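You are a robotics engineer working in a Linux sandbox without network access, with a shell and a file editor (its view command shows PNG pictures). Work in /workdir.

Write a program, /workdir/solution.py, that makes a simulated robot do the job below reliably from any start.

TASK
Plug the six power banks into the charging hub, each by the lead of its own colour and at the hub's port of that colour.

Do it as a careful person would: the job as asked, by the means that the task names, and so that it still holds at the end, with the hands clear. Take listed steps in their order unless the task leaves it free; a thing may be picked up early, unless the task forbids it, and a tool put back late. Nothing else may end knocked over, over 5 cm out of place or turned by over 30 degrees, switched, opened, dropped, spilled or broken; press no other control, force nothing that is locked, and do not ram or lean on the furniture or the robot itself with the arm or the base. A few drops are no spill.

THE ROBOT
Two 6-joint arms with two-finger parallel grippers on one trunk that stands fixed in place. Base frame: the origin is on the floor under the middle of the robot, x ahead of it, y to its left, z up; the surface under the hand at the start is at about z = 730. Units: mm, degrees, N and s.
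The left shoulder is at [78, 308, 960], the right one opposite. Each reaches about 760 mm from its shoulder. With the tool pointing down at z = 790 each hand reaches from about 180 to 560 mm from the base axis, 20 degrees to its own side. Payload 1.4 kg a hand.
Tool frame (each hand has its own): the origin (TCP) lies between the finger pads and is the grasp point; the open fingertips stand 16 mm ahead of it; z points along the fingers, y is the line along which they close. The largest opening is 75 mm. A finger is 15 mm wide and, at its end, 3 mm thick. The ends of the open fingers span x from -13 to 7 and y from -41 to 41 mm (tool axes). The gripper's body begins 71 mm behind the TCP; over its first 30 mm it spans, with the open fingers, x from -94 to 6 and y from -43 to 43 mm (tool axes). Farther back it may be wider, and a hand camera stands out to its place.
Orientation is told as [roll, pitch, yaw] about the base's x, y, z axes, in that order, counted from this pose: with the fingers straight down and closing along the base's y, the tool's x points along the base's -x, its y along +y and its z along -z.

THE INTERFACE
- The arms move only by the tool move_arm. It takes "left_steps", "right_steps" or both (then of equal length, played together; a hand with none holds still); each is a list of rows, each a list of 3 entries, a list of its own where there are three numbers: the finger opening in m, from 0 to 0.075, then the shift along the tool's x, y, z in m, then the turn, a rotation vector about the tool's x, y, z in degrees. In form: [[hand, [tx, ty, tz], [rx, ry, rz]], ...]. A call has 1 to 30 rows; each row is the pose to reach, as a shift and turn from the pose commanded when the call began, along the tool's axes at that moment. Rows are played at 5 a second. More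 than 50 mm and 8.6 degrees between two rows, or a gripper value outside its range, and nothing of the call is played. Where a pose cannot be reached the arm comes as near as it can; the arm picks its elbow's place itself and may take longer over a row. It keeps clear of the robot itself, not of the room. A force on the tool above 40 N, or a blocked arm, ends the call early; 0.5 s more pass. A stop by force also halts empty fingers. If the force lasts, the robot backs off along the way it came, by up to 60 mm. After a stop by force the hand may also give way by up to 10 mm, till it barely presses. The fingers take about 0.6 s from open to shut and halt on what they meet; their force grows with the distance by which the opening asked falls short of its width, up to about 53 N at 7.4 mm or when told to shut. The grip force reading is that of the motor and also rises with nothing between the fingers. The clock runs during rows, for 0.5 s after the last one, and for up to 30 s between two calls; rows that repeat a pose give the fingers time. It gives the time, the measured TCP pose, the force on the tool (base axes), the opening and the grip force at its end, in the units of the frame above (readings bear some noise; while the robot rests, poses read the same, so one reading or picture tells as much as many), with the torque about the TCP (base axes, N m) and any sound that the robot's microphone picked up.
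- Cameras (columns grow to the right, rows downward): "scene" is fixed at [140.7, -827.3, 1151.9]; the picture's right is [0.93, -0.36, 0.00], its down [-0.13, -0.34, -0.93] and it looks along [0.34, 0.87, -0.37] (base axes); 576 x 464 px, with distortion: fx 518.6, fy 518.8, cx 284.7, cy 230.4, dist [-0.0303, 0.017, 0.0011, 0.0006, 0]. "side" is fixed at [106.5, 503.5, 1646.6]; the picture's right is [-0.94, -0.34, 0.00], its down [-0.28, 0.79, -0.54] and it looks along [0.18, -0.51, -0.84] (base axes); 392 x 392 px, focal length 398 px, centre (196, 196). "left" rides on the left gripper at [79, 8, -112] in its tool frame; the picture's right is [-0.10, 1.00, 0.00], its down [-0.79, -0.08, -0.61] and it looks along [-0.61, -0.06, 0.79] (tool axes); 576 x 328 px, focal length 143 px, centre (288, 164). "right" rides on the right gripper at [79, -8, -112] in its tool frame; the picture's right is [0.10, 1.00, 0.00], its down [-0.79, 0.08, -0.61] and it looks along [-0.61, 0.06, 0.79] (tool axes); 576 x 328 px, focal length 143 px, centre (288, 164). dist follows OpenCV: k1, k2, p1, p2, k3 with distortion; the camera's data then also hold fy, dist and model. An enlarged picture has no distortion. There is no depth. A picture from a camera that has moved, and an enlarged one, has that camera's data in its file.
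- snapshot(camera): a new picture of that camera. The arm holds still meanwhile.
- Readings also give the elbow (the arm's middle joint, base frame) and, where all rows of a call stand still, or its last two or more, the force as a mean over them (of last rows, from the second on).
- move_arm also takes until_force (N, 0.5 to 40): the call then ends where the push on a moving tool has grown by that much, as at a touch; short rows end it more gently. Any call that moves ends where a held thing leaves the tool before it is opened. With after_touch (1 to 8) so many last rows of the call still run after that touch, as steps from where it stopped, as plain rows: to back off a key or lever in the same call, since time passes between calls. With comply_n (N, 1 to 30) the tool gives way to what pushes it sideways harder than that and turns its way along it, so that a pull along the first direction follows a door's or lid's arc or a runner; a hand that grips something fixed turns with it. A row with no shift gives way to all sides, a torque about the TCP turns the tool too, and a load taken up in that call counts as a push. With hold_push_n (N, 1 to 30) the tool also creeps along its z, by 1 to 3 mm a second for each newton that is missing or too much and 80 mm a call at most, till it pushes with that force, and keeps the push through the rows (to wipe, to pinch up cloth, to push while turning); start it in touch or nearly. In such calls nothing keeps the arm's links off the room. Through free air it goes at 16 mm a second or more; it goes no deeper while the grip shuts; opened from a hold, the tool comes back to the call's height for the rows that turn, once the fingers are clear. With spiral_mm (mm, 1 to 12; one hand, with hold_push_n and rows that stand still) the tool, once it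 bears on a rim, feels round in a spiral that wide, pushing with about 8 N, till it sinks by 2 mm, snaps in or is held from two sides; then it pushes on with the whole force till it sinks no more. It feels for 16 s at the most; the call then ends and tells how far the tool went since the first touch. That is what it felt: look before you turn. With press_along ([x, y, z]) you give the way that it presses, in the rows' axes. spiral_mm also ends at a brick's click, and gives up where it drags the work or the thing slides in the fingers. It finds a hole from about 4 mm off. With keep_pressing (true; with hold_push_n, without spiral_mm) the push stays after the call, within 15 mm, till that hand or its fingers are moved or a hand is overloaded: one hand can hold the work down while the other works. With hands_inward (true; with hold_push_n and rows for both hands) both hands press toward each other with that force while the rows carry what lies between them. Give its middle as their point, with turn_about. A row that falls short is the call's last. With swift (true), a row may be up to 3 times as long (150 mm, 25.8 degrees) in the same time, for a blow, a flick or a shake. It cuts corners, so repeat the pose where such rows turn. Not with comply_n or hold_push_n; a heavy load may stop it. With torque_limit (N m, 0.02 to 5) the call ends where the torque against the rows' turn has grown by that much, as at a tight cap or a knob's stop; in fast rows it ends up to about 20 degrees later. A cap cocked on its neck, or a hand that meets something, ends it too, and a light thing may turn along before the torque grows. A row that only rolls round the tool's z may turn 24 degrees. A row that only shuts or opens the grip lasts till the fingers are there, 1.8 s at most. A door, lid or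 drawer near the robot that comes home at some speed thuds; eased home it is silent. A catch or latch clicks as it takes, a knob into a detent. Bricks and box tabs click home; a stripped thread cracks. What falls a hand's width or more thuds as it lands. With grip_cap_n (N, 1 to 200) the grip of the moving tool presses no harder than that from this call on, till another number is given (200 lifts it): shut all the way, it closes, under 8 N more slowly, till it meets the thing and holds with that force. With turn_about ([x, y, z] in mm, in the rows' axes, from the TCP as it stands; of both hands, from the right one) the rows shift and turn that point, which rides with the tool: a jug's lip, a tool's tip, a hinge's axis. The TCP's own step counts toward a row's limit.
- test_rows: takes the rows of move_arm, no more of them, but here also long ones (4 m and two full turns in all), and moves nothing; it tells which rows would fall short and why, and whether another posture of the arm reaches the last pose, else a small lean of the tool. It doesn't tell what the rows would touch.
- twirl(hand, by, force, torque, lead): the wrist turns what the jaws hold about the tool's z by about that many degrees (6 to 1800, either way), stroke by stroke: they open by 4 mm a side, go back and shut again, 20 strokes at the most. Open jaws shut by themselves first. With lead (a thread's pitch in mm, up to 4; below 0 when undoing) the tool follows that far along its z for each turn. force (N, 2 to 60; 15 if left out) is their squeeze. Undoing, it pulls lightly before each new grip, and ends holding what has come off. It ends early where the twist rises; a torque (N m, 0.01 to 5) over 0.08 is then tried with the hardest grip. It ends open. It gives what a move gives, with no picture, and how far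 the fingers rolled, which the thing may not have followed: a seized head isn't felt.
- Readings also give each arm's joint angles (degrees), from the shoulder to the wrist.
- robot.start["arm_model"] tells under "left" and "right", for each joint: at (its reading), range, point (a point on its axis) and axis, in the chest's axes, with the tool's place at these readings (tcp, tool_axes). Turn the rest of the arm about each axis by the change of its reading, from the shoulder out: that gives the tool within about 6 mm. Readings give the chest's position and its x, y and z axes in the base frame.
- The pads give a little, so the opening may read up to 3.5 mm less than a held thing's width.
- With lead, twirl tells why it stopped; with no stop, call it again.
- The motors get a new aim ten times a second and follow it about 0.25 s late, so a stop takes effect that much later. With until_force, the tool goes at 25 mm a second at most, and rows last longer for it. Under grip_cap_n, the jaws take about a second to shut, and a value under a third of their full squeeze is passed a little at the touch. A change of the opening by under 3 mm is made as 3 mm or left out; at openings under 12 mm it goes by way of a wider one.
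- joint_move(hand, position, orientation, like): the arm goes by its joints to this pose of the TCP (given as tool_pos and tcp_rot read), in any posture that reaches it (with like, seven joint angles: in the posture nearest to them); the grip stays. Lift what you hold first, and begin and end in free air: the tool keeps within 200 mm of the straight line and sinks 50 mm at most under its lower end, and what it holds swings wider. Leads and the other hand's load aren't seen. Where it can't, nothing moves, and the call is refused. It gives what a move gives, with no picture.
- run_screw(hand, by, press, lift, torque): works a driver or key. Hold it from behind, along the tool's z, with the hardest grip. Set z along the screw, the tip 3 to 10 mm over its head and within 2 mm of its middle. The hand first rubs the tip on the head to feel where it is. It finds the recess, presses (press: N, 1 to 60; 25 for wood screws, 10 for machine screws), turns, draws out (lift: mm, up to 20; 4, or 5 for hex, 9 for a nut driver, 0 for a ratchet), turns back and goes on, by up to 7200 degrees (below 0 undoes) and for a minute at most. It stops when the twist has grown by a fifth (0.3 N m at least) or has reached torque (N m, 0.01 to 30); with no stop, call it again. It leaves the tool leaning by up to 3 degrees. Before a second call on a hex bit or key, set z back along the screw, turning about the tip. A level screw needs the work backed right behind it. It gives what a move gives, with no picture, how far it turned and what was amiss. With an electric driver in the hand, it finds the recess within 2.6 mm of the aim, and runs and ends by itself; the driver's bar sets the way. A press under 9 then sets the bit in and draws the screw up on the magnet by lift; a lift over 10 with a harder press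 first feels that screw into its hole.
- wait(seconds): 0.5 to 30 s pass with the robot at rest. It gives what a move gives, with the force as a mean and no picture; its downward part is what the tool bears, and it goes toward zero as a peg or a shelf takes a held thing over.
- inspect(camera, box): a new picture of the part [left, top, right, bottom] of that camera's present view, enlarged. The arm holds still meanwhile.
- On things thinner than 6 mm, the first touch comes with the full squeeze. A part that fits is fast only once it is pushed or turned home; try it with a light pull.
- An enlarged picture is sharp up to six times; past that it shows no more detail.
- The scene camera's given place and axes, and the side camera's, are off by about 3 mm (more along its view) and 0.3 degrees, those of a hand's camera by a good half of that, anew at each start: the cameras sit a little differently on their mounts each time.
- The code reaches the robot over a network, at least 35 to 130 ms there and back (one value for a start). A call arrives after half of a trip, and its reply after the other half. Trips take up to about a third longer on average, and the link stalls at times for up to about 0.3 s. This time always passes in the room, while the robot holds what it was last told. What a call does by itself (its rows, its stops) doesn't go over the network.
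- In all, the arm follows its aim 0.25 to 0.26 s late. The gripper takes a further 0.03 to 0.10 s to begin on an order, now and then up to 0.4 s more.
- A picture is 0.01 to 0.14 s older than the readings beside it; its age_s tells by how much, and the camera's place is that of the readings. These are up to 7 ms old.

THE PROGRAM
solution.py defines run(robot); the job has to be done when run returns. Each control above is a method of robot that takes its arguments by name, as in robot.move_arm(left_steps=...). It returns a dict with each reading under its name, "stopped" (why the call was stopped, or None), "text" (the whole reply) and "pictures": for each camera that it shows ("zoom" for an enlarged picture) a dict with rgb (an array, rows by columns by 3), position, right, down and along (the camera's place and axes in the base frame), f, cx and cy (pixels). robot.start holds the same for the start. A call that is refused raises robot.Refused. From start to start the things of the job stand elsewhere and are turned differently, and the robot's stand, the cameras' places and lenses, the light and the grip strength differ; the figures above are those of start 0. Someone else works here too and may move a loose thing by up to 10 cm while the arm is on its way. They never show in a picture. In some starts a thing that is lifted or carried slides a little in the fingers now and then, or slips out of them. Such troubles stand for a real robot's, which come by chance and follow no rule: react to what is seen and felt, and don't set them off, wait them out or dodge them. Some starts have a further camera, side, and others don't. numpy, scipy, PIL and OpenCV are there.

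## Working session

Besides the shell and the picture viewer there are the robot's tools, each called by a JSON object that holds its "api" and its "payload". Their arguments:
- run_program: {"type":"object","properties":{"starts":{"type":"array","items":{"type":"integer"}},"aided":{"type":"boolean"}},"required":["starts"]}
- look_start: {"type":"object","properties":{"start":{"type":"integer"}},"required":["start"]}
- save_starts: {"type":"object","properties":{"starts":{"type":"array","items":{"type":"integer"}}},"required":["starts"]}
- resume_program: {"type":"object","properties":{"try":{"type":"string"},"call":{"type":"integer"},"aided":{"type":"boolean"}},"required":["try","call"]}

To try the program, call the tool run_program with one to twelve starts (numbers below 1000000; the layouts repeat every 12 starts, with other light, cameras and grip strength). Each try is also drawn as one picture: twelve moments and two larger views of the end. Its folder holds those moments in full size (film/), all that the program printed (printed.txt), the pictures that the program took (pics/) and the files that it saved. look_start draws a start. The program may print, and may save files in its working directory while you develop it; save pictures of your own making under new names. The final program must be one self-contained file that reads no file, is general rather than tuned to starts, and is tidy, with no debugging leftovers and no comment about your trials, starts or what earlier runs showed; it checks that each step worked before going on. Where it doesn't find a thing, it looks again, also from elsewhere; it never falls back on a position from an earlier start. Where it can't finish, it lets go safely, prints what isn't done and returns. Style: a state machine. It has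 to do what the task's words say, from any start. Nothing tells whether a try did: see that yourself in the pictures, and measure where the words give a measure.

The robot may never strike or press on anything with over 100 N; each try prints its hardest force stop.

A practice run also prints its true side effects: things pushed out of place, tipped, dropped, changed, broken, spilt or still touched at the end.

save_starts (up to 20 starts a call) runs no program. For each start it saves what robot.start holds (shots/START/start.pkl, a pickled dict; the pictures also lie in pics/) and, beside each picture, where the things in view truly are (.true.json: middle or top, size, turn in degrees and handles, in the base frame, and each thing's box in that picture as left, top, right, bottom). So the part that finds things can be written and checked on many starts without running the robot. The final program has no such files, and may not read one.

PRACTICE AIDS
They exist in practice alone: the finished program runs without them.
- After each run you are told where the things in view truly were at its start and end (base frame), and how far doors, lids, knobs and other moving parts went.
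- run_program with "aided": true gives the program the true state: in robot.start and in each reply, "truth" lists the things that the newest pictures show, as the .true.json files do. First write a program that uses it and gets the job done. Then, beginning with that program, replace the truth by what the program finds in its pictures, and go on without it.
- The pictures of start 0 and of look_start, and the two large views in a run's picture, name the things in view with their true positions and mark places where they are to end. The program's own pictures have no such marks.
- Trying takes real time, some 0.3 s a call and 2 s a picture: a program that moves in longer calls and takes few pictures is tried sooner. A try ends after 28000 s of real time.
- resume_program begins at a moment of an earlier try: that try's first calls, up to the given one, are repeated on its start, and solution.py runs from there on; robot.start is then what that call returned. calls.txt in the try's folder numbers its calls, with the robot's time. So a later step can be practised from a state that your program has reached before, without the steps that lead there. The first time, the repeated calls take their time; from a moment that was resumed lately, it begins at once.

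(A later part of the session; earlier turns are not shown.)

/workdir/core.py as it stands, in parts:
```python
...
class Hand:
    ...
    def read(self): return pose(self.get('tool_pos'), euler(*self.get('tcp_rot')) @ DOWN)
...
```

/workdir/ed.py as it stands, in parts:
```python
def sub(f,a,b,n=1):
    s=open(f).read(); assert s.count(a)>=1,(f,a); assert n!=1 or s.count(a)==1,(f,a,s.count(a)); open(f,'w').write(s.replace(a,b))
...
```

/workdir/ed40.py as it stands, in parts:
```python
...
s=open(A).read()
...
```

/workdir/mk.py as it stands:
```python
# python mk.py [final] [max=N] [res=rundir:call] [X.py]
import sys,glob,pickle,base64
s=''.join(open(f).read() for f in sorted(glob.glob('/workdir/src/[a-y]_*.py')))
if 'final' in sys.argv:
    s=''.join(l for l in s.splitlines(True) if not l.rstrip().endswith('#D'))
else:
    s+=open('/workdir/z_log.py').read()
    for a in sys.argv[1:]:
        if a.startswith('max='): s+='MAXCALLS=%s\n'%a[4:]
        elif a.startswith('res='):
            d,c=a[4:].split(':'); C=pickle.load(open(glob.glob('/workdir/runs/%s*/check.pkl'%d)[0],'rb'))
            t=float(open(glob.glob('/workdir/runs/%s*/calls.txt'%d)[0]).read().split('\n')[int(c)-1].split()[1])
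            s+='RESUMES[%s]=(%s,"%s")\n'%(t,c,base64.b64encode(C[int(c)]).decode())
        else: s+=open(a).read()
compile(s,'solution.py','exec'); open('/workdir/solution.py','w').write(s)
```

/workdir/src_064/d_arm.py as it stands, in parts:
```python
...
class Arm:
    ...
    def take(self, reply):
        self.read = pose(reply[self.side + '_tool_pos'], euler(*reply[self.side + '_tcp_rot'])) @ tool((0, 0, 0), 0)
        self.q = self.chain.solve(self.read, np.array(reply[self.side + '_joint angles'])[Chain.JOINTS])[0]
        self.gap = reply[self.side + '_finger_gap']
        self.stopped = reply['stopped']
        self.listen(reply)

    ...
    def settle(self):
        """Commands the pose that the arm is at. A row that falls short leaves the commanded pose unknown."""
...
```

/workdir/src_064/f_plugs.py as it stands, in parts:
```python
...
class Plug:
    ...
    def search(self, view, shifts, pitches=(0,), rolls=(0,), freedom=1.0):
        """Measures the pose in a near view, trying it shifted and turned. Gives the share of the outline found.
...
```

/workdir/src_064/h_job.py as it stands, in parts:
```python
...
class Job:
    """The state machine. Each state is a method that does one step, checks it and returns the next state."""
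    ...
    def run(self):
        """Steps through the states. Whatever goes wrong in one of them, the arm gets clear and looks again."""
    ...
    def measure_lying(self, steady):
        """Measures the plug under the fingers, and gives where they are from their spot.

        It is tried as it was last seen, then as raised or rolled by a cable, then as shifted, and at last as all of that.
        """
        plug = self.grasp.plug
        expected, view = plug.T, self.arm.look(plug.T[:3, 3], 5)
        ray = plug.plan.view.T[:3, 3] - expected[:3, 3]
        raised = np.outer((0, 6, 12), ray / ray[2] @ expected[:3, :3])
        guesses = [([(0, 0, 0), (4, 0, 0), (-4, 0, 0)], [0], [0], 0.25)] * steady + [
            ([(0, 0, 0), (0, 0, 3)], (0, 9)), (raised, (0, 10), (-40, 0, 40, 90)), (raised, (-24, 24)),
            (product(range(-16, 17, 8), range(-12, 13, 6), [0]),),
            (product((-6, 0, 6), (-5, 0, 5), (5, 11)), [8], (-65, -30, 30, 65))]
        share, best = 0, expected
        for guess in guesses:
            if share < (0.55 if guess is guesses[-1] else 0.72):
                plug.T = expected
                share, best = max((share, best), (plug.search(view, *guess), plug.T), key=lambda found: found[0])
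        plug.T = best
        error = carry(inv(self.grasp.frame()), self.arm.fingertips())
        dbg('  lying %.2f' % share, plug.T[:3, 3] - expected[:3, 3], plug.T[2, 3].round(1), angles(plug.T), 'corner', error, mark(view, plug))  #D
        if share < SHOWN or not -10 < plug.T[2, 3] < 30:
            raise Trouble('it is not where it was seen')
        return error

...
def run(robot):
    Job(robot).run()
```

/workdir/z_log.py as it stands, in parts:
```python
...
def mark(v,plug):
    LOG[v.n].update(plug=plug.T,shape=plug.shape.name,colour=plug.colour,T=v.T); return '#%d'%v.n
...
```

View /workdir/v/banks.png

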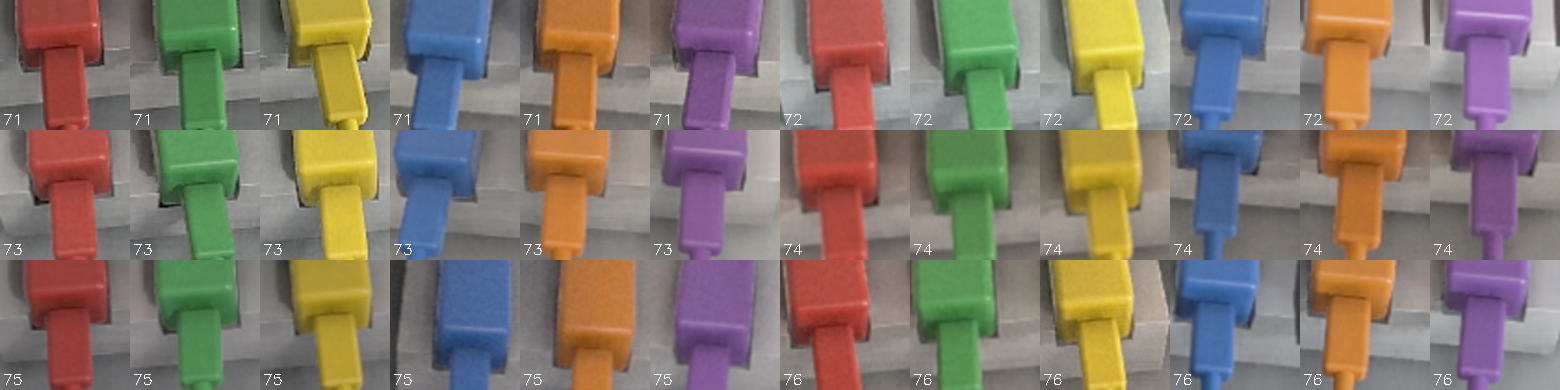

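View /workdir/v/green.png

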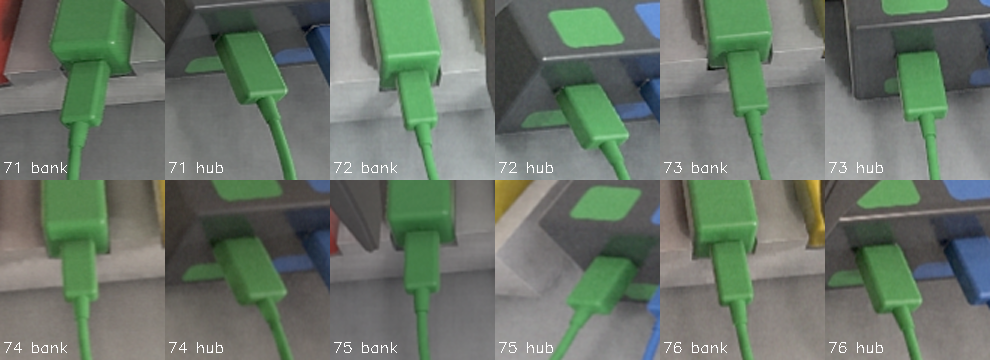

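View /workdir/runs/065_start76/film.png

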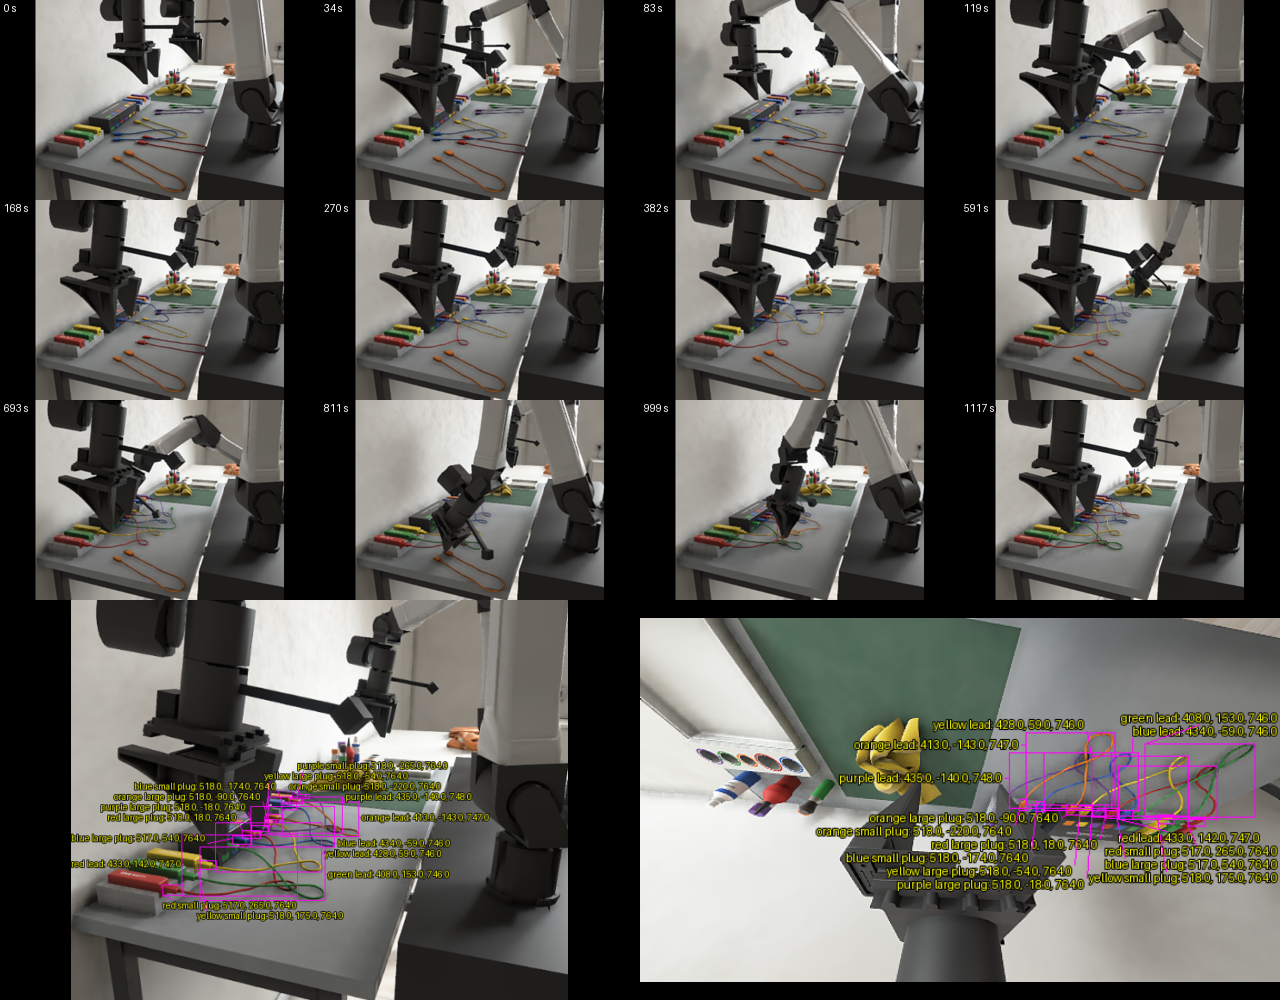

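```bash
cd /workdir && sed -n '/    def take/,/    def lift/p' src/h_job.py | grep -v "#D"; sed -n '/    def grip/,/    def look/p' src/d_arm.py | grep -v "#D"; sed -n '/    def play/,/    def line/p' src/d_arm.py | grep -v "#D" | head -50; awk '$2>775 && $2<900' runs/065_start76/calls.txt | awk '{printf "%s:%s:%s ", $1,$2,substr($4,1,1)}'; echo; python - <<'E'
import glob,json,numpy as np
fs=sorted(glob.glob('runs/065_start76/pics/*_zoom.json'),key=lambda f:int(f.split('/')[-1].split('_')[0]))
for f in fs:
    j=json.load(open(f))
    if abs(j['f']-711)<5: print(f.split('/')[-1][:-10],np.round(j['position']),end=' | ')
E
```

```text
    def take(self):
        """Makes sure that the plug lies between the fingers, and shuts them. One that is caught askew is only shifted."""
        arm, grasp, plug = self.arm, self.grasp, self.grasp.plug
        ahead, height = 0, -2
        for attempt in range(5):
            error = self.measure_lying(steady=True)
            if abs(error[1]) > (grasp.opening - grasp.width) / 2 + 2.5:
                raise Trouble('a finger came down on it')
            if attempt == 4 or (abs(error[0]) < 3 and error[2] < 3):
                break
            clear = grasp.tool_pose(5 + attempt, ahead)
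            ahead, height = np.clip(ahead - 0.8 * error[0], -14, 14), height - np.clip(error[2] - 1.5, 0, 3)
            arm.move(clear, grasp.tool_pose(5 + attempt, ahead), grasp.tool_pose(height, ahead), lead=self.lead, pace=4)
        off = inv(grasp.frame()) @ arm.where()
        arm.grip(0)
        if not self.holding_flat():
            if not 6 < arm.gap < grasp.width + 3.5 * (grasp.clutter() < 1.5):
                raise Trouble(f'the fingers shut to {arm.gap:.0f} mm on it')
            self.drop = self.any_place(askew=True)
        self.end.misgrips, self.end.stuck, self.tries, self.regripped = 0, 0, 0, False
        squared = pose(off[:3, 3] * [1, 0, 1], tool((0, 0, 0), np.degrees(np.arcsin(off[0, 2])))[:3, :3])
        self.held = inv(grasp.frame() @ squared) @ pose(plug.T[:3, 3], euler(0, *angles(plug.T)[1:]))
        return self.lift

    def lift(self):
    def grip(self, opening, squeeze=FULL_SQUEEZE):
        self.opening = opening
        self.play([self.aim] * (3 if squeeze == FULL_SQUEEZE else 8), grip_cap_n=squeeze)

    def look(self, target, zoom):
    def play(self, aims, may_stall=False, **options):
        """Commands these poses (as they would be read), one to a row where the step allows it."""
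        while aims:
            aims = [row for start, goal in zip([self.aim] + aims, aims) for row in self.line(start, goal, 45)]
            now, aims = aims[:30], aims[30:]
            reply = self.robot.move_arm(**self.rows(now), **options)
            self.take(reply)
            self.aim = self.read if self.stopped else now[-1]
            if self.stopped and not (may_stall and 'blocked' in self.stopped):
                raise Trouble(f'the {self.side} arm was stopped: {self.stopped}')
            if 'out of reach' in reply['text']:
                self.settle()

    def settle(self):
        """Commands the pose that the arm is at. A row that falls short leaves the commanded pose unknown."""
        self.aim = self.read
        goal = self.station @ self.within_reach(inv(self.station) @ self.read)
        self.take(self.robot.joint_move(hand=self.side, position=goal[:3, 3].tolist(),
                                        orientation=angles(goal @ tool((0, 0, 0), 0)).tolist(),
                                        like=np.insert(self.q, 2, 0).tolist()))
        self.aim = self.read if self.stopped else goal

    def line(self, start, goal, pace):
598:776.6:m 599:776.7:i 600:778.5:m 601:778.5:i 602:778.9:i 603:779.3:t 604:781.9:m 605:782.0:i 606:782.3:i 607:784.2:m 608:785.6:m 609:787.4:m 610:787.5:i 611:789.4:m 612:789.5:i 613:791.3:m 614:791.5:i 615:793.7:m 616:793.8:i 617:796.1:m 618:796.2:i 619:797.1:m 620:798.3:m 621:799.9:m 622:802.1:m 623:802.2:i 624:803.8:m 625:803.9:i 626:804.2:i 627:804.6:t 628:807.2:m 629:807.3:i 630:807.6:i 631:809.5:m 632:810.9:m 633:812.5:m 634:812.6:i 635:814.5:m 636:814.6:i 637:816.4:m 638:816.5:i 639:818.8:m 640:818.9:i 641:821.1:m 642:821.2:i 643:822.1:m 644:823.5:m 645:825.1:m 646:827.3:m 647:827.4:i 648:829.1:m 649:829.2:i 650:829.5:i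 651:831.4:m 652:831.5:i 653:832.9:m 654:833.0:i 655:848.4:t 656:851.3:m 657:851.4:i 658:852.9:m 659:854.6:m 660:857.5:m 661:859.7:m 662:866.3:m 663:872.9:m 664:877.1:m 665:879.0:m 666:880.4:m 667:882.6:m 668:882.7:i 669:884.3:m 670:884.4:i 671:884.8:i 672:886.6:m 673:886.7:i 674:888.2:m 675:888.3:i 
051 [380.  53. 855.] | 056 [373.  51. 802.] | 058 [379.  50. 801.] | 094 [361.  89. 855.] | 099 [358.  92. 802.] | 120 [368.  47. 862.] | 124 [363.  50. 806.] | 172 [262. 106. 852.] | 176 [260. 100. 805.] | 205 [365. 262. 860.] | 209 [363. 268. 805.] | 275 [281. -49. 858.] | 279 [278. -52. 807.] | 314 [272. -56. 861.] | 332 [299. -47. 860.] | 336 [298. -47. 811.] | 415 [ 299. -162.  850.] | 419 [ 300. -163.  805.] | 421 [ 300. -165.  805.] | 423 [ 300. -168.  806.] | 426 [ 307. -171.  805.] | 428 [ 303. -168.  806.] | 457 [360. -73. 857.] | 461 [359. -73. 805.] | 503 [ 252. -299.  827.] | 532 [ 258. -295.  826.] | 536 [ 253. -297.  779.] | 538 [ 253. -297.  779.] | 540 [ 254. -296.  781.] | 542 [ 254. -296.  782.] | 544 [ 264. -294.  780.] | 564 [ 247. -301.  824.] | 568 [ 240. -302.  773.] | 602 [ 362. -103.  859.] | 606 [ 361. -110.  806.] | 624 [350. -62. 863.] | 628 [348. -63. 811.] | 659 [269. 281. 826.] | 663 [268. 281. 779.] | 665 [268. 280. 779.] | 667 [268. 280. 779.] | 669 [269. 280. 780.] | 671 [269. 279. 782.] | 683 [274. 282. 825.] | 688 [269. 282. 779.] | 690 [269. 280. 780.] | 692 [270. 280. 781.] | 694 [270. 279. 782.] | 696 [271. 278. 784.] | 753 [300. 105. 857.] | 759 [298. 116. 814.] | 790 [340. 102. 850.] | 794 [342. 106. 803.] | 812 [351.  65. 858.] | 816 [346.  83. 828.] | 
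```

```bash
cd /workdir && python mont.py 3 0.8 runs/065_start76/pics/{659,663,665,667,669,671,688,692,696,536,542,544}_zoom.png; sed -n '/    def measure_lying/,/    def measure_held/p' src/h_job.py | grep -v "#D"; grep -n "def fingertips" -A4 src/d_arm.py
```

```text
    def measure_lying(self, steady):
        """Measures the plug under the fingers, and gives where they are from their spot.

        It is tried as it was last seen, then as raised or rolled by a cable, then as shifted, and at last as all of that.
        """
        plug = self.grasp.plug
        expected, view = plug.T, self.arm.look(plug.T[:3, 3], 5)
        ray = plug.plan.view.T[:3, 3] - expected[:3, 3]
        raised = np.outer((0, 6, 12), ray / ray[2] @ expected[:3, :3])
        guesses = [([(0, 0, 0), (4, 0, 0), (-4, 0, 0)], [0], [0], 0.25)] * steady + [
            ([(0, 0, 0), (0, 0, 3)], (0, 9)), (raised, (0, 10), (-40, 0, 40, 90)), (raised, (-24, 24)),
            (product(range(-16, 17, 8), range(-12, 13, 6), [0]),),
            (product((-6, 0, 6), (-5, 0, 5), (5, 11)), [8], (-65, -30, 30, 65))]
        share, best = 0, expected
        for guess in guesses:
            if share < (0.55 if guess is guesses[-1] else 0.72):
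                plug.T = expected
                share, best = max((share, best), (plug.search(view, *guess), plug.T), key=lambda found: found[0])
        plug.T = best
        error = carry(inv(self.grasp.frame()), self.arm.fingertips())
        if share < SHOWN or not -10 < plug.T[2, 3] < 30:
            raise Trouble('it is not where it was seen')
        return error

    def measure_held(self, shifts, pitches):
61:    def fingertips(self):
62-        return carry(self.where(), CORNER)
63-
64-    def joints(self, T):
65-        return self.chain.solve(self.station @ T, self.q + self.offsets)[0] - self.offsets
```

View /workdir/v/m.png

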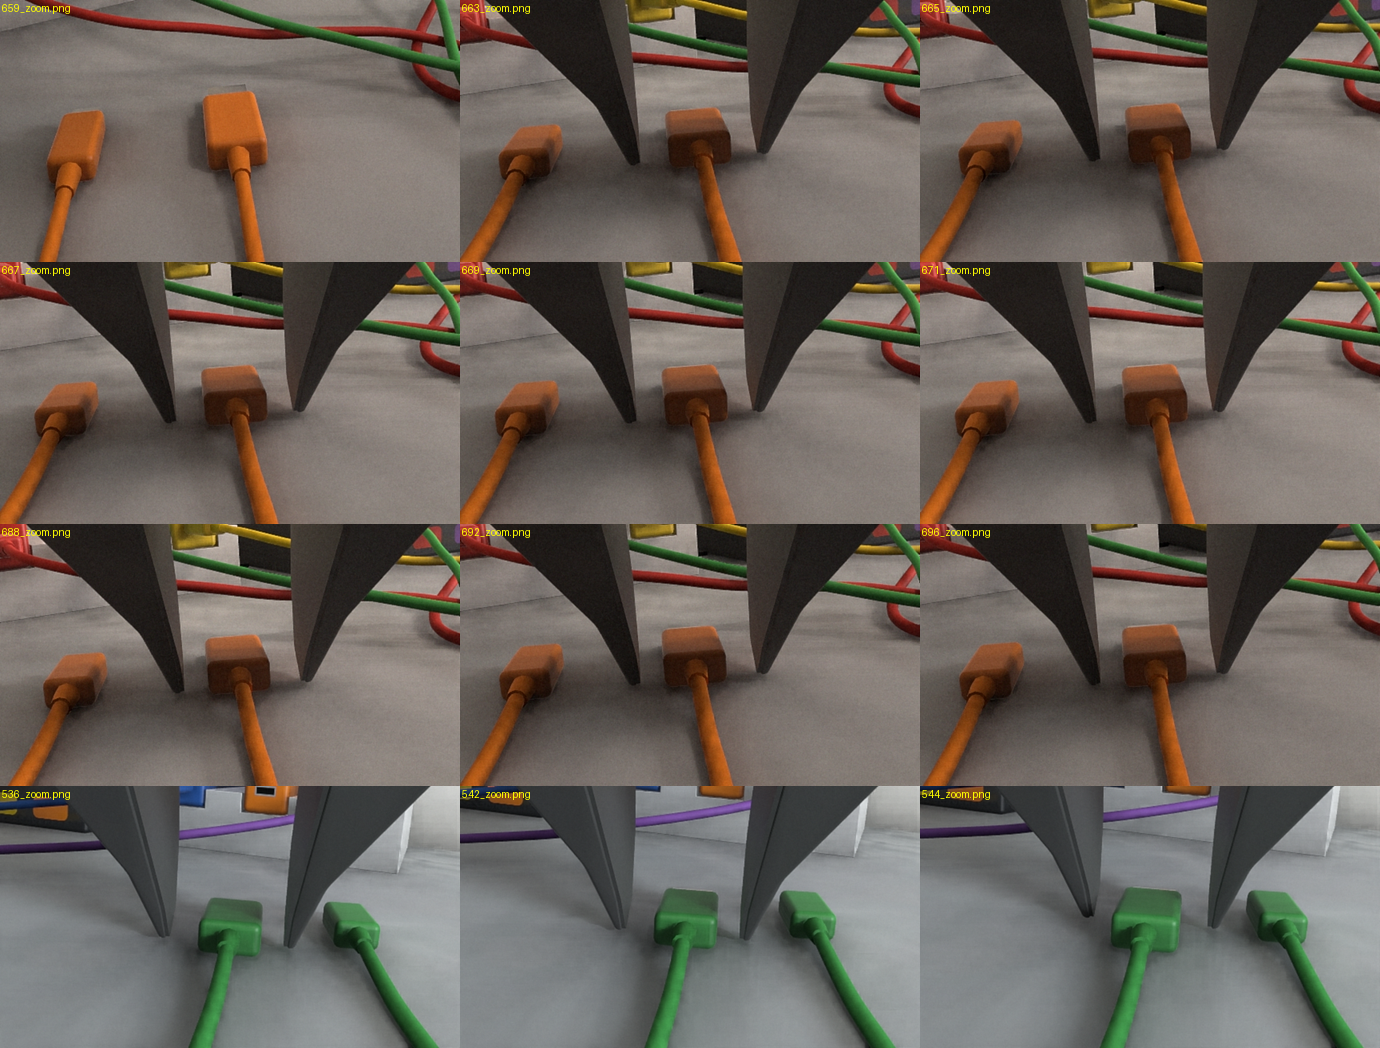

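```bash
cd /workdir && cat > e70.py <<'E'
import glob,re
from collections import Counter
n=Counter()
for d in sorted(glob.glob('runs/03[67]_*')+glob.glob('runs/04[17]_*')+glob.glob('runs/052_*')):
    try: L=open(d+'/out.txt').read().split('\n')
    except: continue
    seq=[]; tilt=None
    for l in L:
        m=re.match(r'  grasp .*tilt (-?\d+)',l)
        if m: tilt=m.group(1); seq=[]
        m=re.match(r'  lying (\S+) \[.*?\] (\S+) \[.*?\] corner \[(\S+) (\S+) (\S+)\]',l)
        if m:
            if float(m.group(5))<25: seq.append((float(m.group(3)),float(m.group(5)),float(m.group(2))))
        elif seq and not l.startswith('  err'):
            h=-2; hs=[]
            for x,z,pz in seq: hs.append(h); h-=min(max(z-1.5,0),3)
            n[len(seq)]+=1
            if hs[-1]<-6.5: print(d[-7:],'t'+tilt,' '.join('%.0f:%.1f(%.0f)'%(h,z,pz) for h,(x,z,pz) in zip(hs,seq)),'|',l.strip()[:46])
            seq=[]
print(n)
E
python e70.py; grep -n "^TILTS" src/*.py; grep -h "passed its limit" runs/0[345]*/out.txt | grep -v "^   !" | sed 's/.*\(row [0-9]*\).*/\1/' | sort | uniq -c
```

```text
start42 t30 -2:4.4(6) -5:3.8(6) -7:3.1(6) -9:-4.7(6) | gap 11.3 [-2.8 2.2 -4.7]
start44 t30 -2:4.6(2) -5:4.6(2) -8:4.9(2) -11:4.4(2) -14:4.0(2) | gap 11.2 [4.4 -1.7 4.1]
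start45 t30 -2:6.8(5) -5:6.9(4) -8:6.5(4) -11:6.4(4) -14:6.4(4) | gap 14.8 [3.6 1.7 5.8]
start46 t30 -2:3.7(8) -4:5.5(6) -7:5.4(6) -10:5.4(6) -13:5.7(5) | gap 11.3 [8.0 -2.2 5.7]
Counter({1: 374, 2: 31, 5: 13, 3: 8, 4: 7})
src/g_grasp.py:5:TILTS = (30.0, 41.0)  # of the fingers on a plug; the second one is for a port at the limit of the arm's reach
      1 row 1
      1 row 10
      1 row 3
      1 row 5
      1 row 6
```

```bash
cd /workdir && for f in $(grep -l "passed its limit" runs/0[345]*/out.txt); do echo "== $f"; grep -n -B7 -A1 "^   !.*passed its limit" $f | cut -c1-170; done
```

```text
== runs/031_start11/out.txt
551-  gap 11.3 [2.2 -4.2 0.1]
552-> offer  @1097 1389s
553-  held 0.69 [-0.4 -1.7 -0.5] [-0.2 -0.6 -1.5] gap 11.3 seat [-1.9 -1.7 -0.3 -0.2 0.7 -1.5] #435
554-  tip [12.0 -4.8 11.1] #437 
555-  held 0.60 [-0.1 0.0 -0.3] [-0.9 4.9 -1.1] gap 11.3 seat [-12.1 -1.4 5.3 -1.1 5.6 -2.6] #435
556-  tip [1.2 -4.8 14.4] #438 
557-  tip [0.8 -4.7 14.4] #439 
558:   ! 1407.2 stopped in row 6 (left hand): the force on the tool passed its limit at 41 N (the readings are from after the stop); the commanded pose is now the measure
559-TROUBLE the left arm was stopped: stopped in row 6 (left hand): the force on the tool passed its limit at 41 N (the readings are from after the stop); the commanded p
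--
600-  F 25
601-> offer  @1186 1513s
602-  held 0.57 [-1.0 0.0 0.6] [0.2 0.8 -0.4] gap 11.1 seat [-6.3 -1.4 3.6 -2.1 4.7 -4.4] #470
603-  tip [4.3 -4.7 13.5] #472 
604-  held 0.47 [-0.0 0.1 -0.1] [0.1 1.4 0.0] gap 11.1 seat [-9.6 -1.2 5.4 -2.0 6.2 -4.4] #470
605-  tip [2.3 -5.6 11.4] #473 
606-  held 0.44 [0.0 -0.0 0.0] [0.0 0.0 -0.0] gap 11.3 seat [-11.2 -1.1 6.3 -2.0 6.2 -4.4] #470
607:   ! 1527.6 stopped in row 10 (left hand): the force on the tool passed its limit at 40 N (the readings are from after the stop); the commanded pose is now the measur
608-TROUBLE the left arm was stopped: stopped in row 10 (left hand): the force on the tool passed its limit at 40 N (the readings are from after the stop); the commanded 
== runs/037_start20/out.txt
268-  lying 0.89 [4.6 -1.5 1.0] 5.4 [0.9 1.3 40.2] corner [-1.4 3.4 51.5] #221
269-  err [-0.0 0.2 1.5]
270-  lying 0.88 [2.5 1.4 -3.6] 1.8 [0.9 1.2 40.7] corner [-3.6 1.8 1.4] #222
271-  lying 0.87 [1.3 0.5 -0.2] 1.6 [0.9 1.1 40.5] corner [-4.7 2.3 1.5] #223
272-  lying 0.90 [0.3 0.0 0.3] 1.9 [0.9 1.2 40.5] corner [-4.9 2.3 1.2] #224
273-  lying 0.87 [0.6 0.5 -0.2] 1.7 [1.0 1.0 41.2] corner [-5.5 2.3 1.4] #225
274-  lying 0.84 [-0.2 0.0 -0.1] 1.5 [1.1 0.9 41.8] corner [-5.0 2.1 1.6] #226
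275:   ! 796.0 stopped in row 1 (left hand): the force on the tool passed its limit at 40 N (the readings are from after the stop); the commanded pose is now the measured
276-TROUBLE the left arm was stopped: stopped in row 1 (left hand): the force on the tool passed its limit at 40 N (the readings are from after the stop); the commanded p
== runs/042_start39/out.txt
204-   ! 662.2 None snap
205-  tip [6.4 -1.0 3.6] #178 
206-  F 21
207-> scan  @479 666s
208-choose go gL(-70,-219,34):4.6p3 gS(-64,-249,31):4.2 oL(-119,244,22):0.3 oS(-134,284,19):0.1
209-> trace green large plug @495 684s
210-  hoist right [-70.4 -219.5] [-276.8 -308.3] [-290.0 -280.0] cost 3.5 hook 0 [-202.1 -83.7] hang 214 yaw -7>59 spot -97 #187
211:   ! 699.2 stopped in row 5 (right hand): the force on the tool passed its limit at 40 N (the readings are from after the stop); the commanded pose is now the measure
212-TROUBLE the right arm was stopped: stopped in row 5 (right hand): the force on the tool passed its limit at 40 N (the readings are from after the stop); the commanded
== runs/047_start45/out.txt
12-choose r rL(-148,96,-6):0.0 rS(-196,28,-6):5.9
13-> study red small plug @55 98s
14-  study [-196.3 28.9 4.1] [3.9 -0.0 -7.0] 1.54 #23
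15-  grasp right firm tilt 30 play 9 sweep 0 cost 5.0 snag 22 shove 0 drop [-236.0 98.0] 58
16-  lying 0.90 [-2.5 -0.1 2.9] 7.1 [1.8 3.6 -6.7] corner [7.1 2.3 49.1] #27
17-  err [-0.7 -1.0 2.0]
18-  lying 0.80 [0.8 -0.7 -2.1] 5.0 [1.8 3.5 -6.6] corner [-1.9 0.7 -0.8] #28
19:   ! 117.8 stopped in row 3 (right hand): the force on the tool passed its limit at 40 N (the readings are from after the stop); the commanded pose is now the measured
20-TROUBLE the right arm was stopped: stopped in row 3 (right hand): the force on the tool passed its limit at 40 N (the readings are from after the stop); the commanded 
```

```bash
cd /workdir && cat > e71.py <<'E'
import glob,re
import numpy as np
for d in sorted(glob.glob('runs/03[67]_*')+glob.glob('runs/04[127]_*')+glob.glob('runs/052_*')):
    try: L=open(d+'/out.txt').read().split('\n')
    except: continue
    seq=[]; tilt=None
    for i,l in enumerate(L):
        m=re.match(r'  grasp \w+ (\S+).*tilt (-?\d+)',l)
        if m: tilt=m.group(2)+('f' if m.group(1)=='firm' else 'o')+('d' if 'drop' in l else ''); seq=[]
        m=re.match(r'  lying (\S+) \[.*?\] (\S+) \[.*?\] corner \[(\S+) (\S+) (\S+)\]',l)
        if m:
            if float(m.group(5))<25: seq.append((float(m.group(3)),float(m.group(5)),float(m.group(2))))
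        elif seq and not l.startswith('  err'):
            if len(seq)>2:
                h=-2;a=0; s=[]
                for x,z,pz in seq: s.append('%+.0f/%.0f:%+.1f/%.1f'%(a,h,x,z)); h-=min(max(z-1.5,0),3); a=np.clip(a-.8*x,-14,14)
                seat=re.search(r'seat \[(\S+) \S+ (\S+)',L[i+2]) if i+2<len(L) else None
                print(d[-2:],'t'+tilt,'z%.0f'%seq[-1][2],' '.join(s),'|',l.strip()[:26],seat.groups() if seat else '')
            seq=[]
E
python e71.py
```

```text
12 t30f z8 +0/-2:+14.3/-2.4 -11/-2:-6.1/0.7 -7/-2:-6.0/0.8 -2/-2:-6.1/1.0 +3/-2:-2.9/0.2 | gap 14.8 [-1.2 2.2 0.4] ('3.2', '-1.5')
12 t30f z8 +0/-2:-5.1/-2.7 +4/-2:+4.8/-2.3 +0/-2:-1.9/-2.3 | gap 14.9 [-1.8 3.8 -2.2] ('2.6', '2.4')
12 t30f z8 +0/-2:-4.2/-1.3 +3/-2:-4.6/-0.7 +7/-2:+5.5/-1.1 +3/-2:+5.7/-2.3 -2/-2:-0.8/-0.9 | gap 11.3 [-0.4 1.9 -0.8] ('1.7', '-0.2')
12 t30f z9 +0/-2:+3.4/-0.4 -3/-2:+3.6/0.8 -6/-2:-7.2/0.8 +0/-2:-6.9/-0.7 +6/-2:+2.1/-2.4 | gap 14.8 [4.3 0.4 -2.2] ('-4.3', '2.3')
14 t30f z8 +0/-2:+4.1/0.4 -3/-2:+3.5/0.2 -6/-2:+1.3/0.4 | gap 14.7 [1.9 0.0 1.0] ('-0.0', '-1.1')
14 t41f z6 +0/-2:-3.7/0.3 +3/-2:+5.8/-0.9 -2/-2:+4.2/-1.0 -5/-2:-2.6/-0.4 | gap 11.4 [-2.6 3.3 -0.6] ('3.0', '1.2')
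23 t30f z12 +0/-2:+5.0/2.0 -4/-2:-4.5/-5.8 -0/-2:-2.4/-3.4 | gap 0.0 [-1.5 -1.0 -3.2] 
23 t30f z13 +0/-2:+6.0/8.2 -5/-5:-3.9/-0.7 -2/-5:-2.9/-0.8 | gap 0.0 [-2.9 -5.1 -0.9] 
23 t30f z13 +0/-2:+5.4/3.5 -4/-4:-4.9/-3.5 -0/-4:-2.6/-3.0 | gap 0.0 [-1.8 -4.3 -2.5] 
23 t30f z14 +0/-2:+6.4/5.6 -5/-5:-7.3/-4.6 +1/-5:-3.8/-2.1 +4/-5:+1.7/-2.5 | gap 11.3 [3.1 -2.8 -3.9] ('-2.4', '4.2')
20 t30f z6 +0/-2:-8.5/1.2 +7/-2:-7.6/0.6 +13/-2:-6.0/1.5 +14/-2:-7.1/-0.9 +14/-2:-5.7/0.7 | gap 11.2 [-5.7 -2.2 0.8] ('4.1', '-0.3')
20 t41f z2 +0/-2:-3.6/1.4 +3/-2:-4.7/1.5 +7/-2:-4.9/1.2 +11/-2:-5.5/1.4 +14/-2:-5.0/1.6 | ! 796.0 stopped in row 1 ( 
21 t30f z9 +0/-2:+7.1/-3.4 -6/-2:-5.1/-2.6 -2/-2:-5.2/-2.1 +3/-2:+0.9/-2.6 | gap 11.2 [1.0 1.2 -3.0] ('-0.8', '2.7')
26 t30fd z5 +0/-2:-3.4/-3.1 +3/-2:-11.5/2.9 +12/-3:+9.2/-1.1 +5/-3:+9.7/-1.1 -3/-3:+4.2/-1.4 | gap 11.3 [3.9 -5.7 -1.6] 
26 t30f z9 +0/-2:+22.8/-0.0 -14/-2:-7.8/1.2 -8/-2:-2.6/3.5 -6/-4:+4.7/3.0 -9/-6:-4.5/3.9 | TROUBLE it is not where it 
26 t0od z-2 +0/-2:-4.6/7.9 +4/-5:-4.3/8.6 +7/-8:-3.6/9.0 +10/-11:-3.7/9.8 +13/-14:-4.3/10.3 | gap 6.9 [-1.1 2.2 10.1] 
39 t41f z5 +0/-2:+6.1/3.0 -5/-4:+3.6/2.5 -8/-4:-0.2/2.5 | gap 14.6 [-0.3 -2.7 2.2] ('-0.6', '-2.2')
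40 t30f z7 +0/-2:+3.3/0.1 -3/-2:+4.1/-0.1 -6/-2:+2.2/0.2 | gap 15.1 [1.6 5.0 0.1] ('-1.9', '0.3')
42 t30f z6 +0/-2:+0.9/4.4 -1/-5:+1.6/3.8 -2/-7:+2.9/3.1 -4/-9:-2.8/-4.7 | gap 11.3 [-2.8 2.2 -4.7] ('2.7', '4.5')
43 t30f z6 +0/-2:+8.9/0.7 -7/-2:+3.3/1.6 -10/-2:+1.4/1.5 | gap 22.1 [1.0 4.2 1.7] 
43 t30f z7 +0/-2:+24.9/3.2 -14/-4:+15.2/2.3 -14/-4:+12.4/2.3 -14/-5:+10.1/2.1 -14/-6:+7.3/2.6 | gap 15.0 [9.2 -3.9 2.9] ('-9.5', '-3.2')
43 t30f z9 +0/-2:+3.5/1.6 -3/-2:+3.1/1.5 -5/-2:+2.4/1.6 | gap 11.2 [1.7 -4.8 1.2] ('-3.3', '-0.4')
44 t30f z4 +0/-2:-5.9/1.5 +5/-2:+3.5/1.1 +2/-2:+3.2/1.4 -1/-2:+1.6/1.1 | gap 14.6 [1.7 -0.9 1.1] ('-1.9', '-1.1')
44 t30f z2 +0/-2:+1.0/4.6 -1/-5:+2.1/4.6 -2/-8:+1.3/4.9 -4/-11:+1.0/4.4 -4/-14:+1.4/4.0 | gap 11.2 [4.4 -1.7 4.1] ('-2.6', '-2.7')
45 t30f z4 +0/-2:+1.5/6.8 -1/-5:+1.7/6.9 -3/-8:+2.8/6.5 -5/-11:+3.4/6.4 -8/-14:+3.4/6.4 | gap 14.8 [3.6 1.7 5.8] ('-4.5', '-5.7')
46 t30f z6 +0/-2:-4.6/0.3 +4/-2:-3.9/2.3 +7/-3:+10.5/-0.9 -2/-3:+3.8/-0.1 -5/-3:+2.4/-0.5 | gap 14.9 [1.9 1.6 -0.6] ('-2.9', '-0.5')
46 t30f z5 +0/-2:+4.1/3.7 -3/-4:-0.3/5.5 -3/-7:-2.0/5.4 -1/-10:-2.7/5.4 +1/-13:-0.2/5.7 | gap 11.3 [8.0 -2.2 5.7] ('-0.4', '-3.5')
46 t30f z9 +0/-2:+9.5/-7.2 -8/-2:-6.8/-0.6 -2/-2:-5.6/3.6 +2/-4:-1.9/2.9 | gap 14.8 [-1.7 0.2 2.8] ('-0.4', '-2.2')
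47 t30f z7 +0/-2:-3.6/-0.8 +3/-2:-4.0/0.1 +6/-2:-3.1/-0.2 +9/-2:+3.9/-1.2 +5/-2:+7.5/-1.6 | gap 14.8 [8.6 -0.6 -1.4] ('-9.1', '2.0')
49 t30fd z8 +0/-2:+21.9/-2.2 -14/-2:-7.0/-2.5 -8/-2:-10.2/-2.7 -0/-2:-3.9/-2.8 +3/-2:+0.8/-2.9 | gap 11.2 [2.2 -2.4 -2.5] 
49 t30f z4 +0/-2:-4.7/2.0 +4/-2:+5.2/-1.8 -0/-2:-0.3/-0.3 | gap 11.2 [-0.5 -2.3 0.1] ('0.8', '-1.2')
52 t30f z12 +0/-2:-3.4/-6.1 +3/-2:-4.9/-5.9 +7/-2:-4.0/-6.1 +10/-2:-0.8/-5.7 | gap 11.2 [-2.9 -3.6 -5.9] ('1.2', '5.6')
```

```bash
cd /workdir
python - <<'E'
from ed import *
sub(D,'''        self.gap = reply[self.side + '_finger_gap']
''','''        self.gap, self.force = reply[self.side + '_finger_gap'], reply[self.side + '_ft_force']
''')
sub(H,"'corner', error, mark(view, plug))  #D","'corner', error, 'f', np.array(self.arm.force), mark(view, plug))  #D")
E
grep -n "self.gap" src/d_arm.py | head -4; python mk.py max=45
```

```text
46:        self.gap, self.force = reply[self.side + '_finger_gap'], reply[self.side + '_ft_force']
190:        view.fingers = [carry(inv(self.mount), finger) for finger in fingers(self.gap)]
```

{"api": "resume_program", "payload": {"try": "065_start76", "call": 0}}

```text
refused: call: 1 to 862 in that try
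```

{"api": "resume_program", "payload": {"try": "065_start76", "call": 1}}

```text
start 76: the program ran to its end; ended at 2 s after 0 calls; force stops 0; side effects: none; picture: runs/066_start76/film.png
truly, at the start (base frame, mm): orange lead middle [296.0, 288.0, 732.0]; orange large plug middle [400.0, 220.0, 734.0], turned -113.0 degrees; orange small plug middle [417.0, 261.0, 734.0], turned -113.0 degrees; red lead middle [271.0, 121.0, 732.0]; red large plug middle [393.0, 144.0, 734.0], turned -90.0 degrees; red small plug middle [393.0, 100.0, 734.0], turned -90.0 degrees; blue lead middle [382.0, 77.0, 734.0]; blue large plug middle [499.0, 113.0, 734.0], turned -62.0 degrees; blue small plug middle [479.0, 152.0, 734.0], turned -62.0 degrees; yellow lead middle [357.0, 10.0, 732.0]; yellow large plug middle [478.0, -15.0, 734.0], turned -112.0 degrees; yellow small plug middle [462.0, -56.0, 734.0], turned -112.0 degrees; purple lead middle [334.0, -215.0, 732.0]; purple large plug middle [449.0, -182.0, 734.0], turned -69.0 degrees; purple small plug middle [436.0, -139.0, 734.0], turned -59.0 degrees; green lead middle [286.0, -306.0, 732.0]
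truly, at the end (base frame, mm): orange lead middle [296.0, 288.0, 732.0]; orange large plug middle [400.0, 220.0, 734.0], turned -113.0 degrees; orange small plug middle [417.0, 261.0, 734.0], turned -113.0 degrees; red lead middle [271.0, 121.0, 732.0]; red large plug middle [393.0, 144.0, 734.0], turned -90.0 degrees; red small plug middle [393.0, 100.0, 734.0], turned -90.0 degrees; blue lead middle [382.0, 77.0, 734.0]; blue large plug middle [499.0, 113.0, 734.0], turned -62.0 degrees; blue small plug middle [479.0, 152.0, 734.0], turned -62.0 degrees; yellow lead middle [357.0, 10.0, 732.0]; yellow large plug middle [478.0, -15.0, 734.0], turned -112.0 degrees; yellow small plug middle [462.0, -56.0, 734.0], turned -112.0 degrees; purple lead middle [334.0, -215.0, 732.0]; purple large plug middle [449.0, -182.0, 734.0], turned -69.0 degrees; purple small plug middle [436.0, -139.0, 734.0], turned -59.0 degrees; green lead middle [286.0, -306.0, 732.0]
CRASH aceback (most recent call last):
  File "solution.py", line 2141, in run
    else: job=Job(spy)
              ~~~^^^^^
  File "solution.py", line 1255, in __init__
    self.arms = [Arm(robot, side) for side in ('left', 'right')]
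                 ~~~^^^^^^^^^^^^^
  File "solution.py", line 459, in __init__
    picture = start['pictures'][side]
              ~~~~~~~~~~~~~~~~~^^^^^^
KeyError: 'left'
```

{"api": "save_starts", "payload": {"starts": [76]}}

```text
shots/76: start.pkl, pics/000_scene.true.json, pics/000_right.true.json, pics/000_left.true.json, pics/000_side.true.json
```

```bash
cd /workdir && sed -n 1,33p z_log.py; sed -n 22,42p src/d_arm.py; python - <<'E'
import pickle,zlib,base64
s=pickle.load(open('shots/76/start.pkl','rb'))
s['pictures']={k:v for k,v in s['pictures'].items() if k in('left','right')}
b=base64.b64encode(zlib.compress(pickle.dumps(s))).decode()
open('xs76.py','w').write('''
import base64 as _b
_S=pickle.loads(zlib.decompress(_b.b64decode("%s")))
_init=Job.__init__
def _new(self,robot):
    class R: start=_S
    _init(self,R)
    self.robot=robot
    for a in self.arms: a.robot=robot; a.take(robot.start); a.settle()
Job.__init__=_new
'''%b); print(len(b))
E
python mk.py max=50 xs76.py
```

```text
import pickle, time, traceback, zlib
LOG=[]; CALLS=[0]; CHECK={}; NOW=[0,'']
np.set_printoptions(suppress=True,precision=1,linewidth=170,formatter={'float_kind':lambda v:'%.1f'%v})
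_f=open('out.txt','w')
def dbg(*a): print(*a,file=_f,flush=True)
_look=Arm.look
def look(self,target,zoom):
    v=_look(self,target,zoom); v.n=len(LOG)
    LOG.append(dict(side=self.side,jpg=cv2.imencode('.png',v.rgb)[1],f=v.f,c=v.centre,read=v.read,q=v.q,T=v.T,cast=self.cast,tag=NOW[1],offsets=self.offsets.copy(),station=self.station.copy(),hand=self.read,gap=self.gap,fingers=v.fingers,t=NOW[0]))
    return v
Arm.look=look
_reg=Arm.register
def register(self,view,*a,**k):
    ok=_reg(self,view,*a,**k); LOG[view.n].update(T=view.T,reg=ok); return ok
Arm.register=register
def mark(v,plug):
    LOG[v.n].update(plug=plug.T,shape=plug.shape.name,colour=plug.colour,T=v.T); return '#%d'%v.n
class Spy:
    def __init__(s,r): s.r=r; s.start=r.start; s.Refused=r.Refused
    def __getattr__(s,n):
        def call(**k):
            CALLS[0]+=1; r=getattr(s.r,n)(**k); NOW[0]=r.get('t',NOW[0])
            if r.get('heard') or r.get('stopped'): dbg('   !',r.get('t'),r.get('stopped'),r.get('heard'))
            if CALLS[0]>MAXCALLS: raise SystemExit
            return r
        return call
class _P(pickle.Pickler):
    def persistent_id(s,o):
        if isinstance(o,Spy): return 'robot'
        if o is LARGE: return 'L'
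        if o is SMALL: return 'S'
class Trouble(Exception):
    """A step that did not work."""


class Arm:
    """One arm. Its poses are true ones in the station's frame: the readings, corrected by the joints' offsets."""

    def __init__(self, robot, side):
        start = robot.start
        self.robot, self.side, self.sign = robot, side, 1 if side == 'left' else -1
        self.chain = Chain(start['arm_model'][side], pose(start['chest position'], np.transpose(start['chest axes'])))
        self.station = pose([0, 0, TABLE_LEVEL])
        self.offsets = self.usual_offsets = np.zeros(6)
        self.opening, self.sounds = OPEN, set()
        self.take(start)
        self.aim = self.read
        picture = start['pictures'][side]
        self.cast = colour_cast(picture['rgb'])
        self.lens = View(picture, self.cast)
        self.mount = inv(self.read) @ self.lens.read

1030168
```

{"api": "resume_program", "payload": {"try": "065_start76", "call": 1}}

```text
start 76: the program ran to its end; ended at 61 s after 51 calls; force stops 0; side effects: loan blue large is still touched; picture: runs/068_start76/film.png
truly, at the start (base frame, mm): orange lead middle [296.0, 288.0, 732.0]; orange large plug middle [400.0, 220.0, 734.0], turned -113.0 degrees; orange small plug middle [417.0, 261.0, 734.0], turned -113.0 degrees; red lead middle [271.0, 121.0, 732.0]; red large plug middle [393.0, 144.0, 734.0], turned -90.0 degrees; red small plug middle [393.0, 100.0, 734.0], turned -90.0 degrees; blue lead middle [382.0, 77.0, 734.0]; blue large plug middle [499.0, 113.0, 734.0], turned -62.0 degrees; blue small plug middle [479.0, 152.0, 734.0], turned -62.0 degrees; yellow lead middle [357.0, 10.0, 732.0]; yellow large plug middle [478.0, -15.0, 734.0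], turned -112.0 degrees; yellow small plug middle [462.0, -56.0, 734.0], turned -112.0 degrees; purple lead middle [334.0, -215.0, 732.0]; purple large plug middle [449.0, -182.0, 734.0], turned -69.0 degrees; purple small plug middle [436.0, -139.0, 734.0], turned -59.0 degrees; green lead middle [286.0, -306.0, 732.0]
truly, at the end (base frame, mm): orange lead middle [296.0, 288.0, 732.0]; orange large plug middle [400.0, 220.0, 734.0], turned -113.0 degrees; orange small plug middle [417.0, 261.0, 734.0], turned -113.0 degrees; red lead middle [271.0, 121.0, 732.0]; red large plug middle [393.0, 144.0, 734.0], turned -90.0 degrees; red small plug middle [393.0, 100.0, 734.0], turned -90.0 degrees; blue lead middle [382.0, 78.0, 746.0]; blue large plug middle [496.0, 114.0, 785.0], turned -62.0 degrees; blue small plug middle [479.0, 152.0, 734.0], turned -62.0 degrees; yellow lead middle [357.0, 10.0, 732.0]; yellow large plug middle [478.0, -15.0, 734.0], turned -112.0 degrees; yellow small plug middle [462.0, -56.0, 734.0], turned -112.0 degrees; purple lead middle [334.0, -215.0, 732.0]; purple large plug middle [449.0, -182.0, 734.0], turned -69.0 degrees; purple small plug middle [436.0, -139.0, 734.0], turned -59.0 degrees; green lead middle [286.0, -306.0, 732.0]
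```

```bash
cd /workdir && cut -c1-150 runs/068_start76/out.txt | head; cat > xr76.py <<'E'
MORE=45
def EXPERIMENT(job,state):
    for a in job.arms:
        a.take(job.robot.start); a.settle()
    for e in job.ends: e.seated=e.pushed=e.colour!=1
    job.end=None; job.arm=job.arms[0]
    job.run()
E
python mk.py res=068_start76:$(python -c "import pickle;print(min(pickle.load(open('runs/068_start76/check.pkl','rb'))))") xr76.py; python -c "import pickle;print(sorted(pickle.load(open('runs/068_start76/check.pkl','rb'))))"
```

```text
> scan  @22 25s
choose brypgo gL(-145,-260,16):0.9 gS(-123,-289,19):0.6 bL(-31,111,26):0.5 bS(-51,150,25):0.1 rL(-145,131,-3):3.4 rS(-144,89,-1):2.7b12 pL(-80,-182,22
> study blue large plug @38 46s
  study [-31.4 112.9 4.6] [2.2 -0.9 28.0] 1.42 #17
  grasp left firm tilt 30 play 14 sweep 0 cost 0.0 snag 0 shove 0 
  lying 0.88 [-0.3 -0.3 -0.1] 4.5 [0.9 -0.5 27.7] corner [4.6 -3.4 55.2] f [-0.1 0.4 0.1] #19
  err [0.3 -0.0 2.4]
  lying 0.84 [0.3 -0.3 -1.2] 3.3 [0.8 -0.2 27.7] corner [-2.3 2.5 1.5] f [-3.3 0.9 4.6] #20
  gap 14.8 [-1.1 1.1 1.5]
MAXCALLS
[22, 38]
```

{"api": "resume_program", "payload": {"try": "065_start76", "call": 599}}

```text
start 76: the program ran to its end; ended at 826 s after 46 calls; force stops 3, the hardest at 40 N; side effects: loan orange large is still touched; picture: runs/069_start76/film.png
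truly, at the start (base frame, mm): orange lead middle [296.0, 288.0, 732.0]; orange large plug middle [400.0, 220.0, 734.0], turned -113.0 degrees; orange small plug middle [417.0, 261.0, 734.0], turned -113.0 degrees; red lead middle [271.0, 121.0, 732.0]; red large plug middle [393.0, 144.0, 734.0], turned -90.0 degrees; red small plug middle [393.0, 100.0, 734.0], turned -90.0 degrees; blue lead middle [382.0, 77.0, 734.0]; blue large plug middle [499.0, 113.0, 734.0], turned -62.0 degrees; blue small plug middle [479.0, 152.0, 734.0], turned -62.0 degrees; yellow lead middle [357.0, 10.0, 732.0]; yellow large plug middle [478.0, -15.0, 734.0], turned -112.0 degrees; yellow small plug middle [462.0, -56.0, 734.0], turned -112.0 degrees; purple lead middle [334.0, -215.0, 732.0]; purple large plug middle [449.0, -182.0, 734.0], turned -69.0 degrees; purple small plug middle [436.0, -139.0, 734.0], turned -59.0 degrees; green lead middle [286.0, -306.0, 732.0]
truly, at the end (base frame, mm): orange lead middle [366.0, 55.0, 749.0]; orange large plug middle [462.0, -90.0, 790.0], turned -90.0 degrees; orange small plug middle [422.0, 247.0, 734.0], turned -29.0 degrees; red lead middle [433.0, 142.0, 747.0]; red large plug middle [518.0, 18.0, 764.0], turned -90.0 degrees; red small plug middle [517.0, 265.0, 764.0], turned -90.0 degrees; blue lead middle [434.0, -59.0, 747.0]; blue large plug middle [517.0, 54.0, 764.0], turned -90.0 degrees; blue small plug middle [518.0, -174.0, 764.0], turned -90.0 degrees; yellow lead middle [427.0, 59.0, 747.0]; yellow large plug middle [518.0, -54.0, 764.0], turned -90.0 degrees; yellow small plug middle [518.0, 175.0, 764.0], turned -90.0 degrees; purple lead middle [435.0, -140.0, 748.0]; purple large plug middle [518.0,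 -18.0, 764.0], turned -90.0 degrees; purple small plug middle [518.0, -265.0, 764.0], turned -90.0 degrees; green lead middle [408.0, 152.0, 747.0]
orange large plug: the left arm was stopped: stopped in row 1 (left hand): the force on the tool passed its limit at 40 N (the readings are from after the stop); the commanded pose is now the measured one
```

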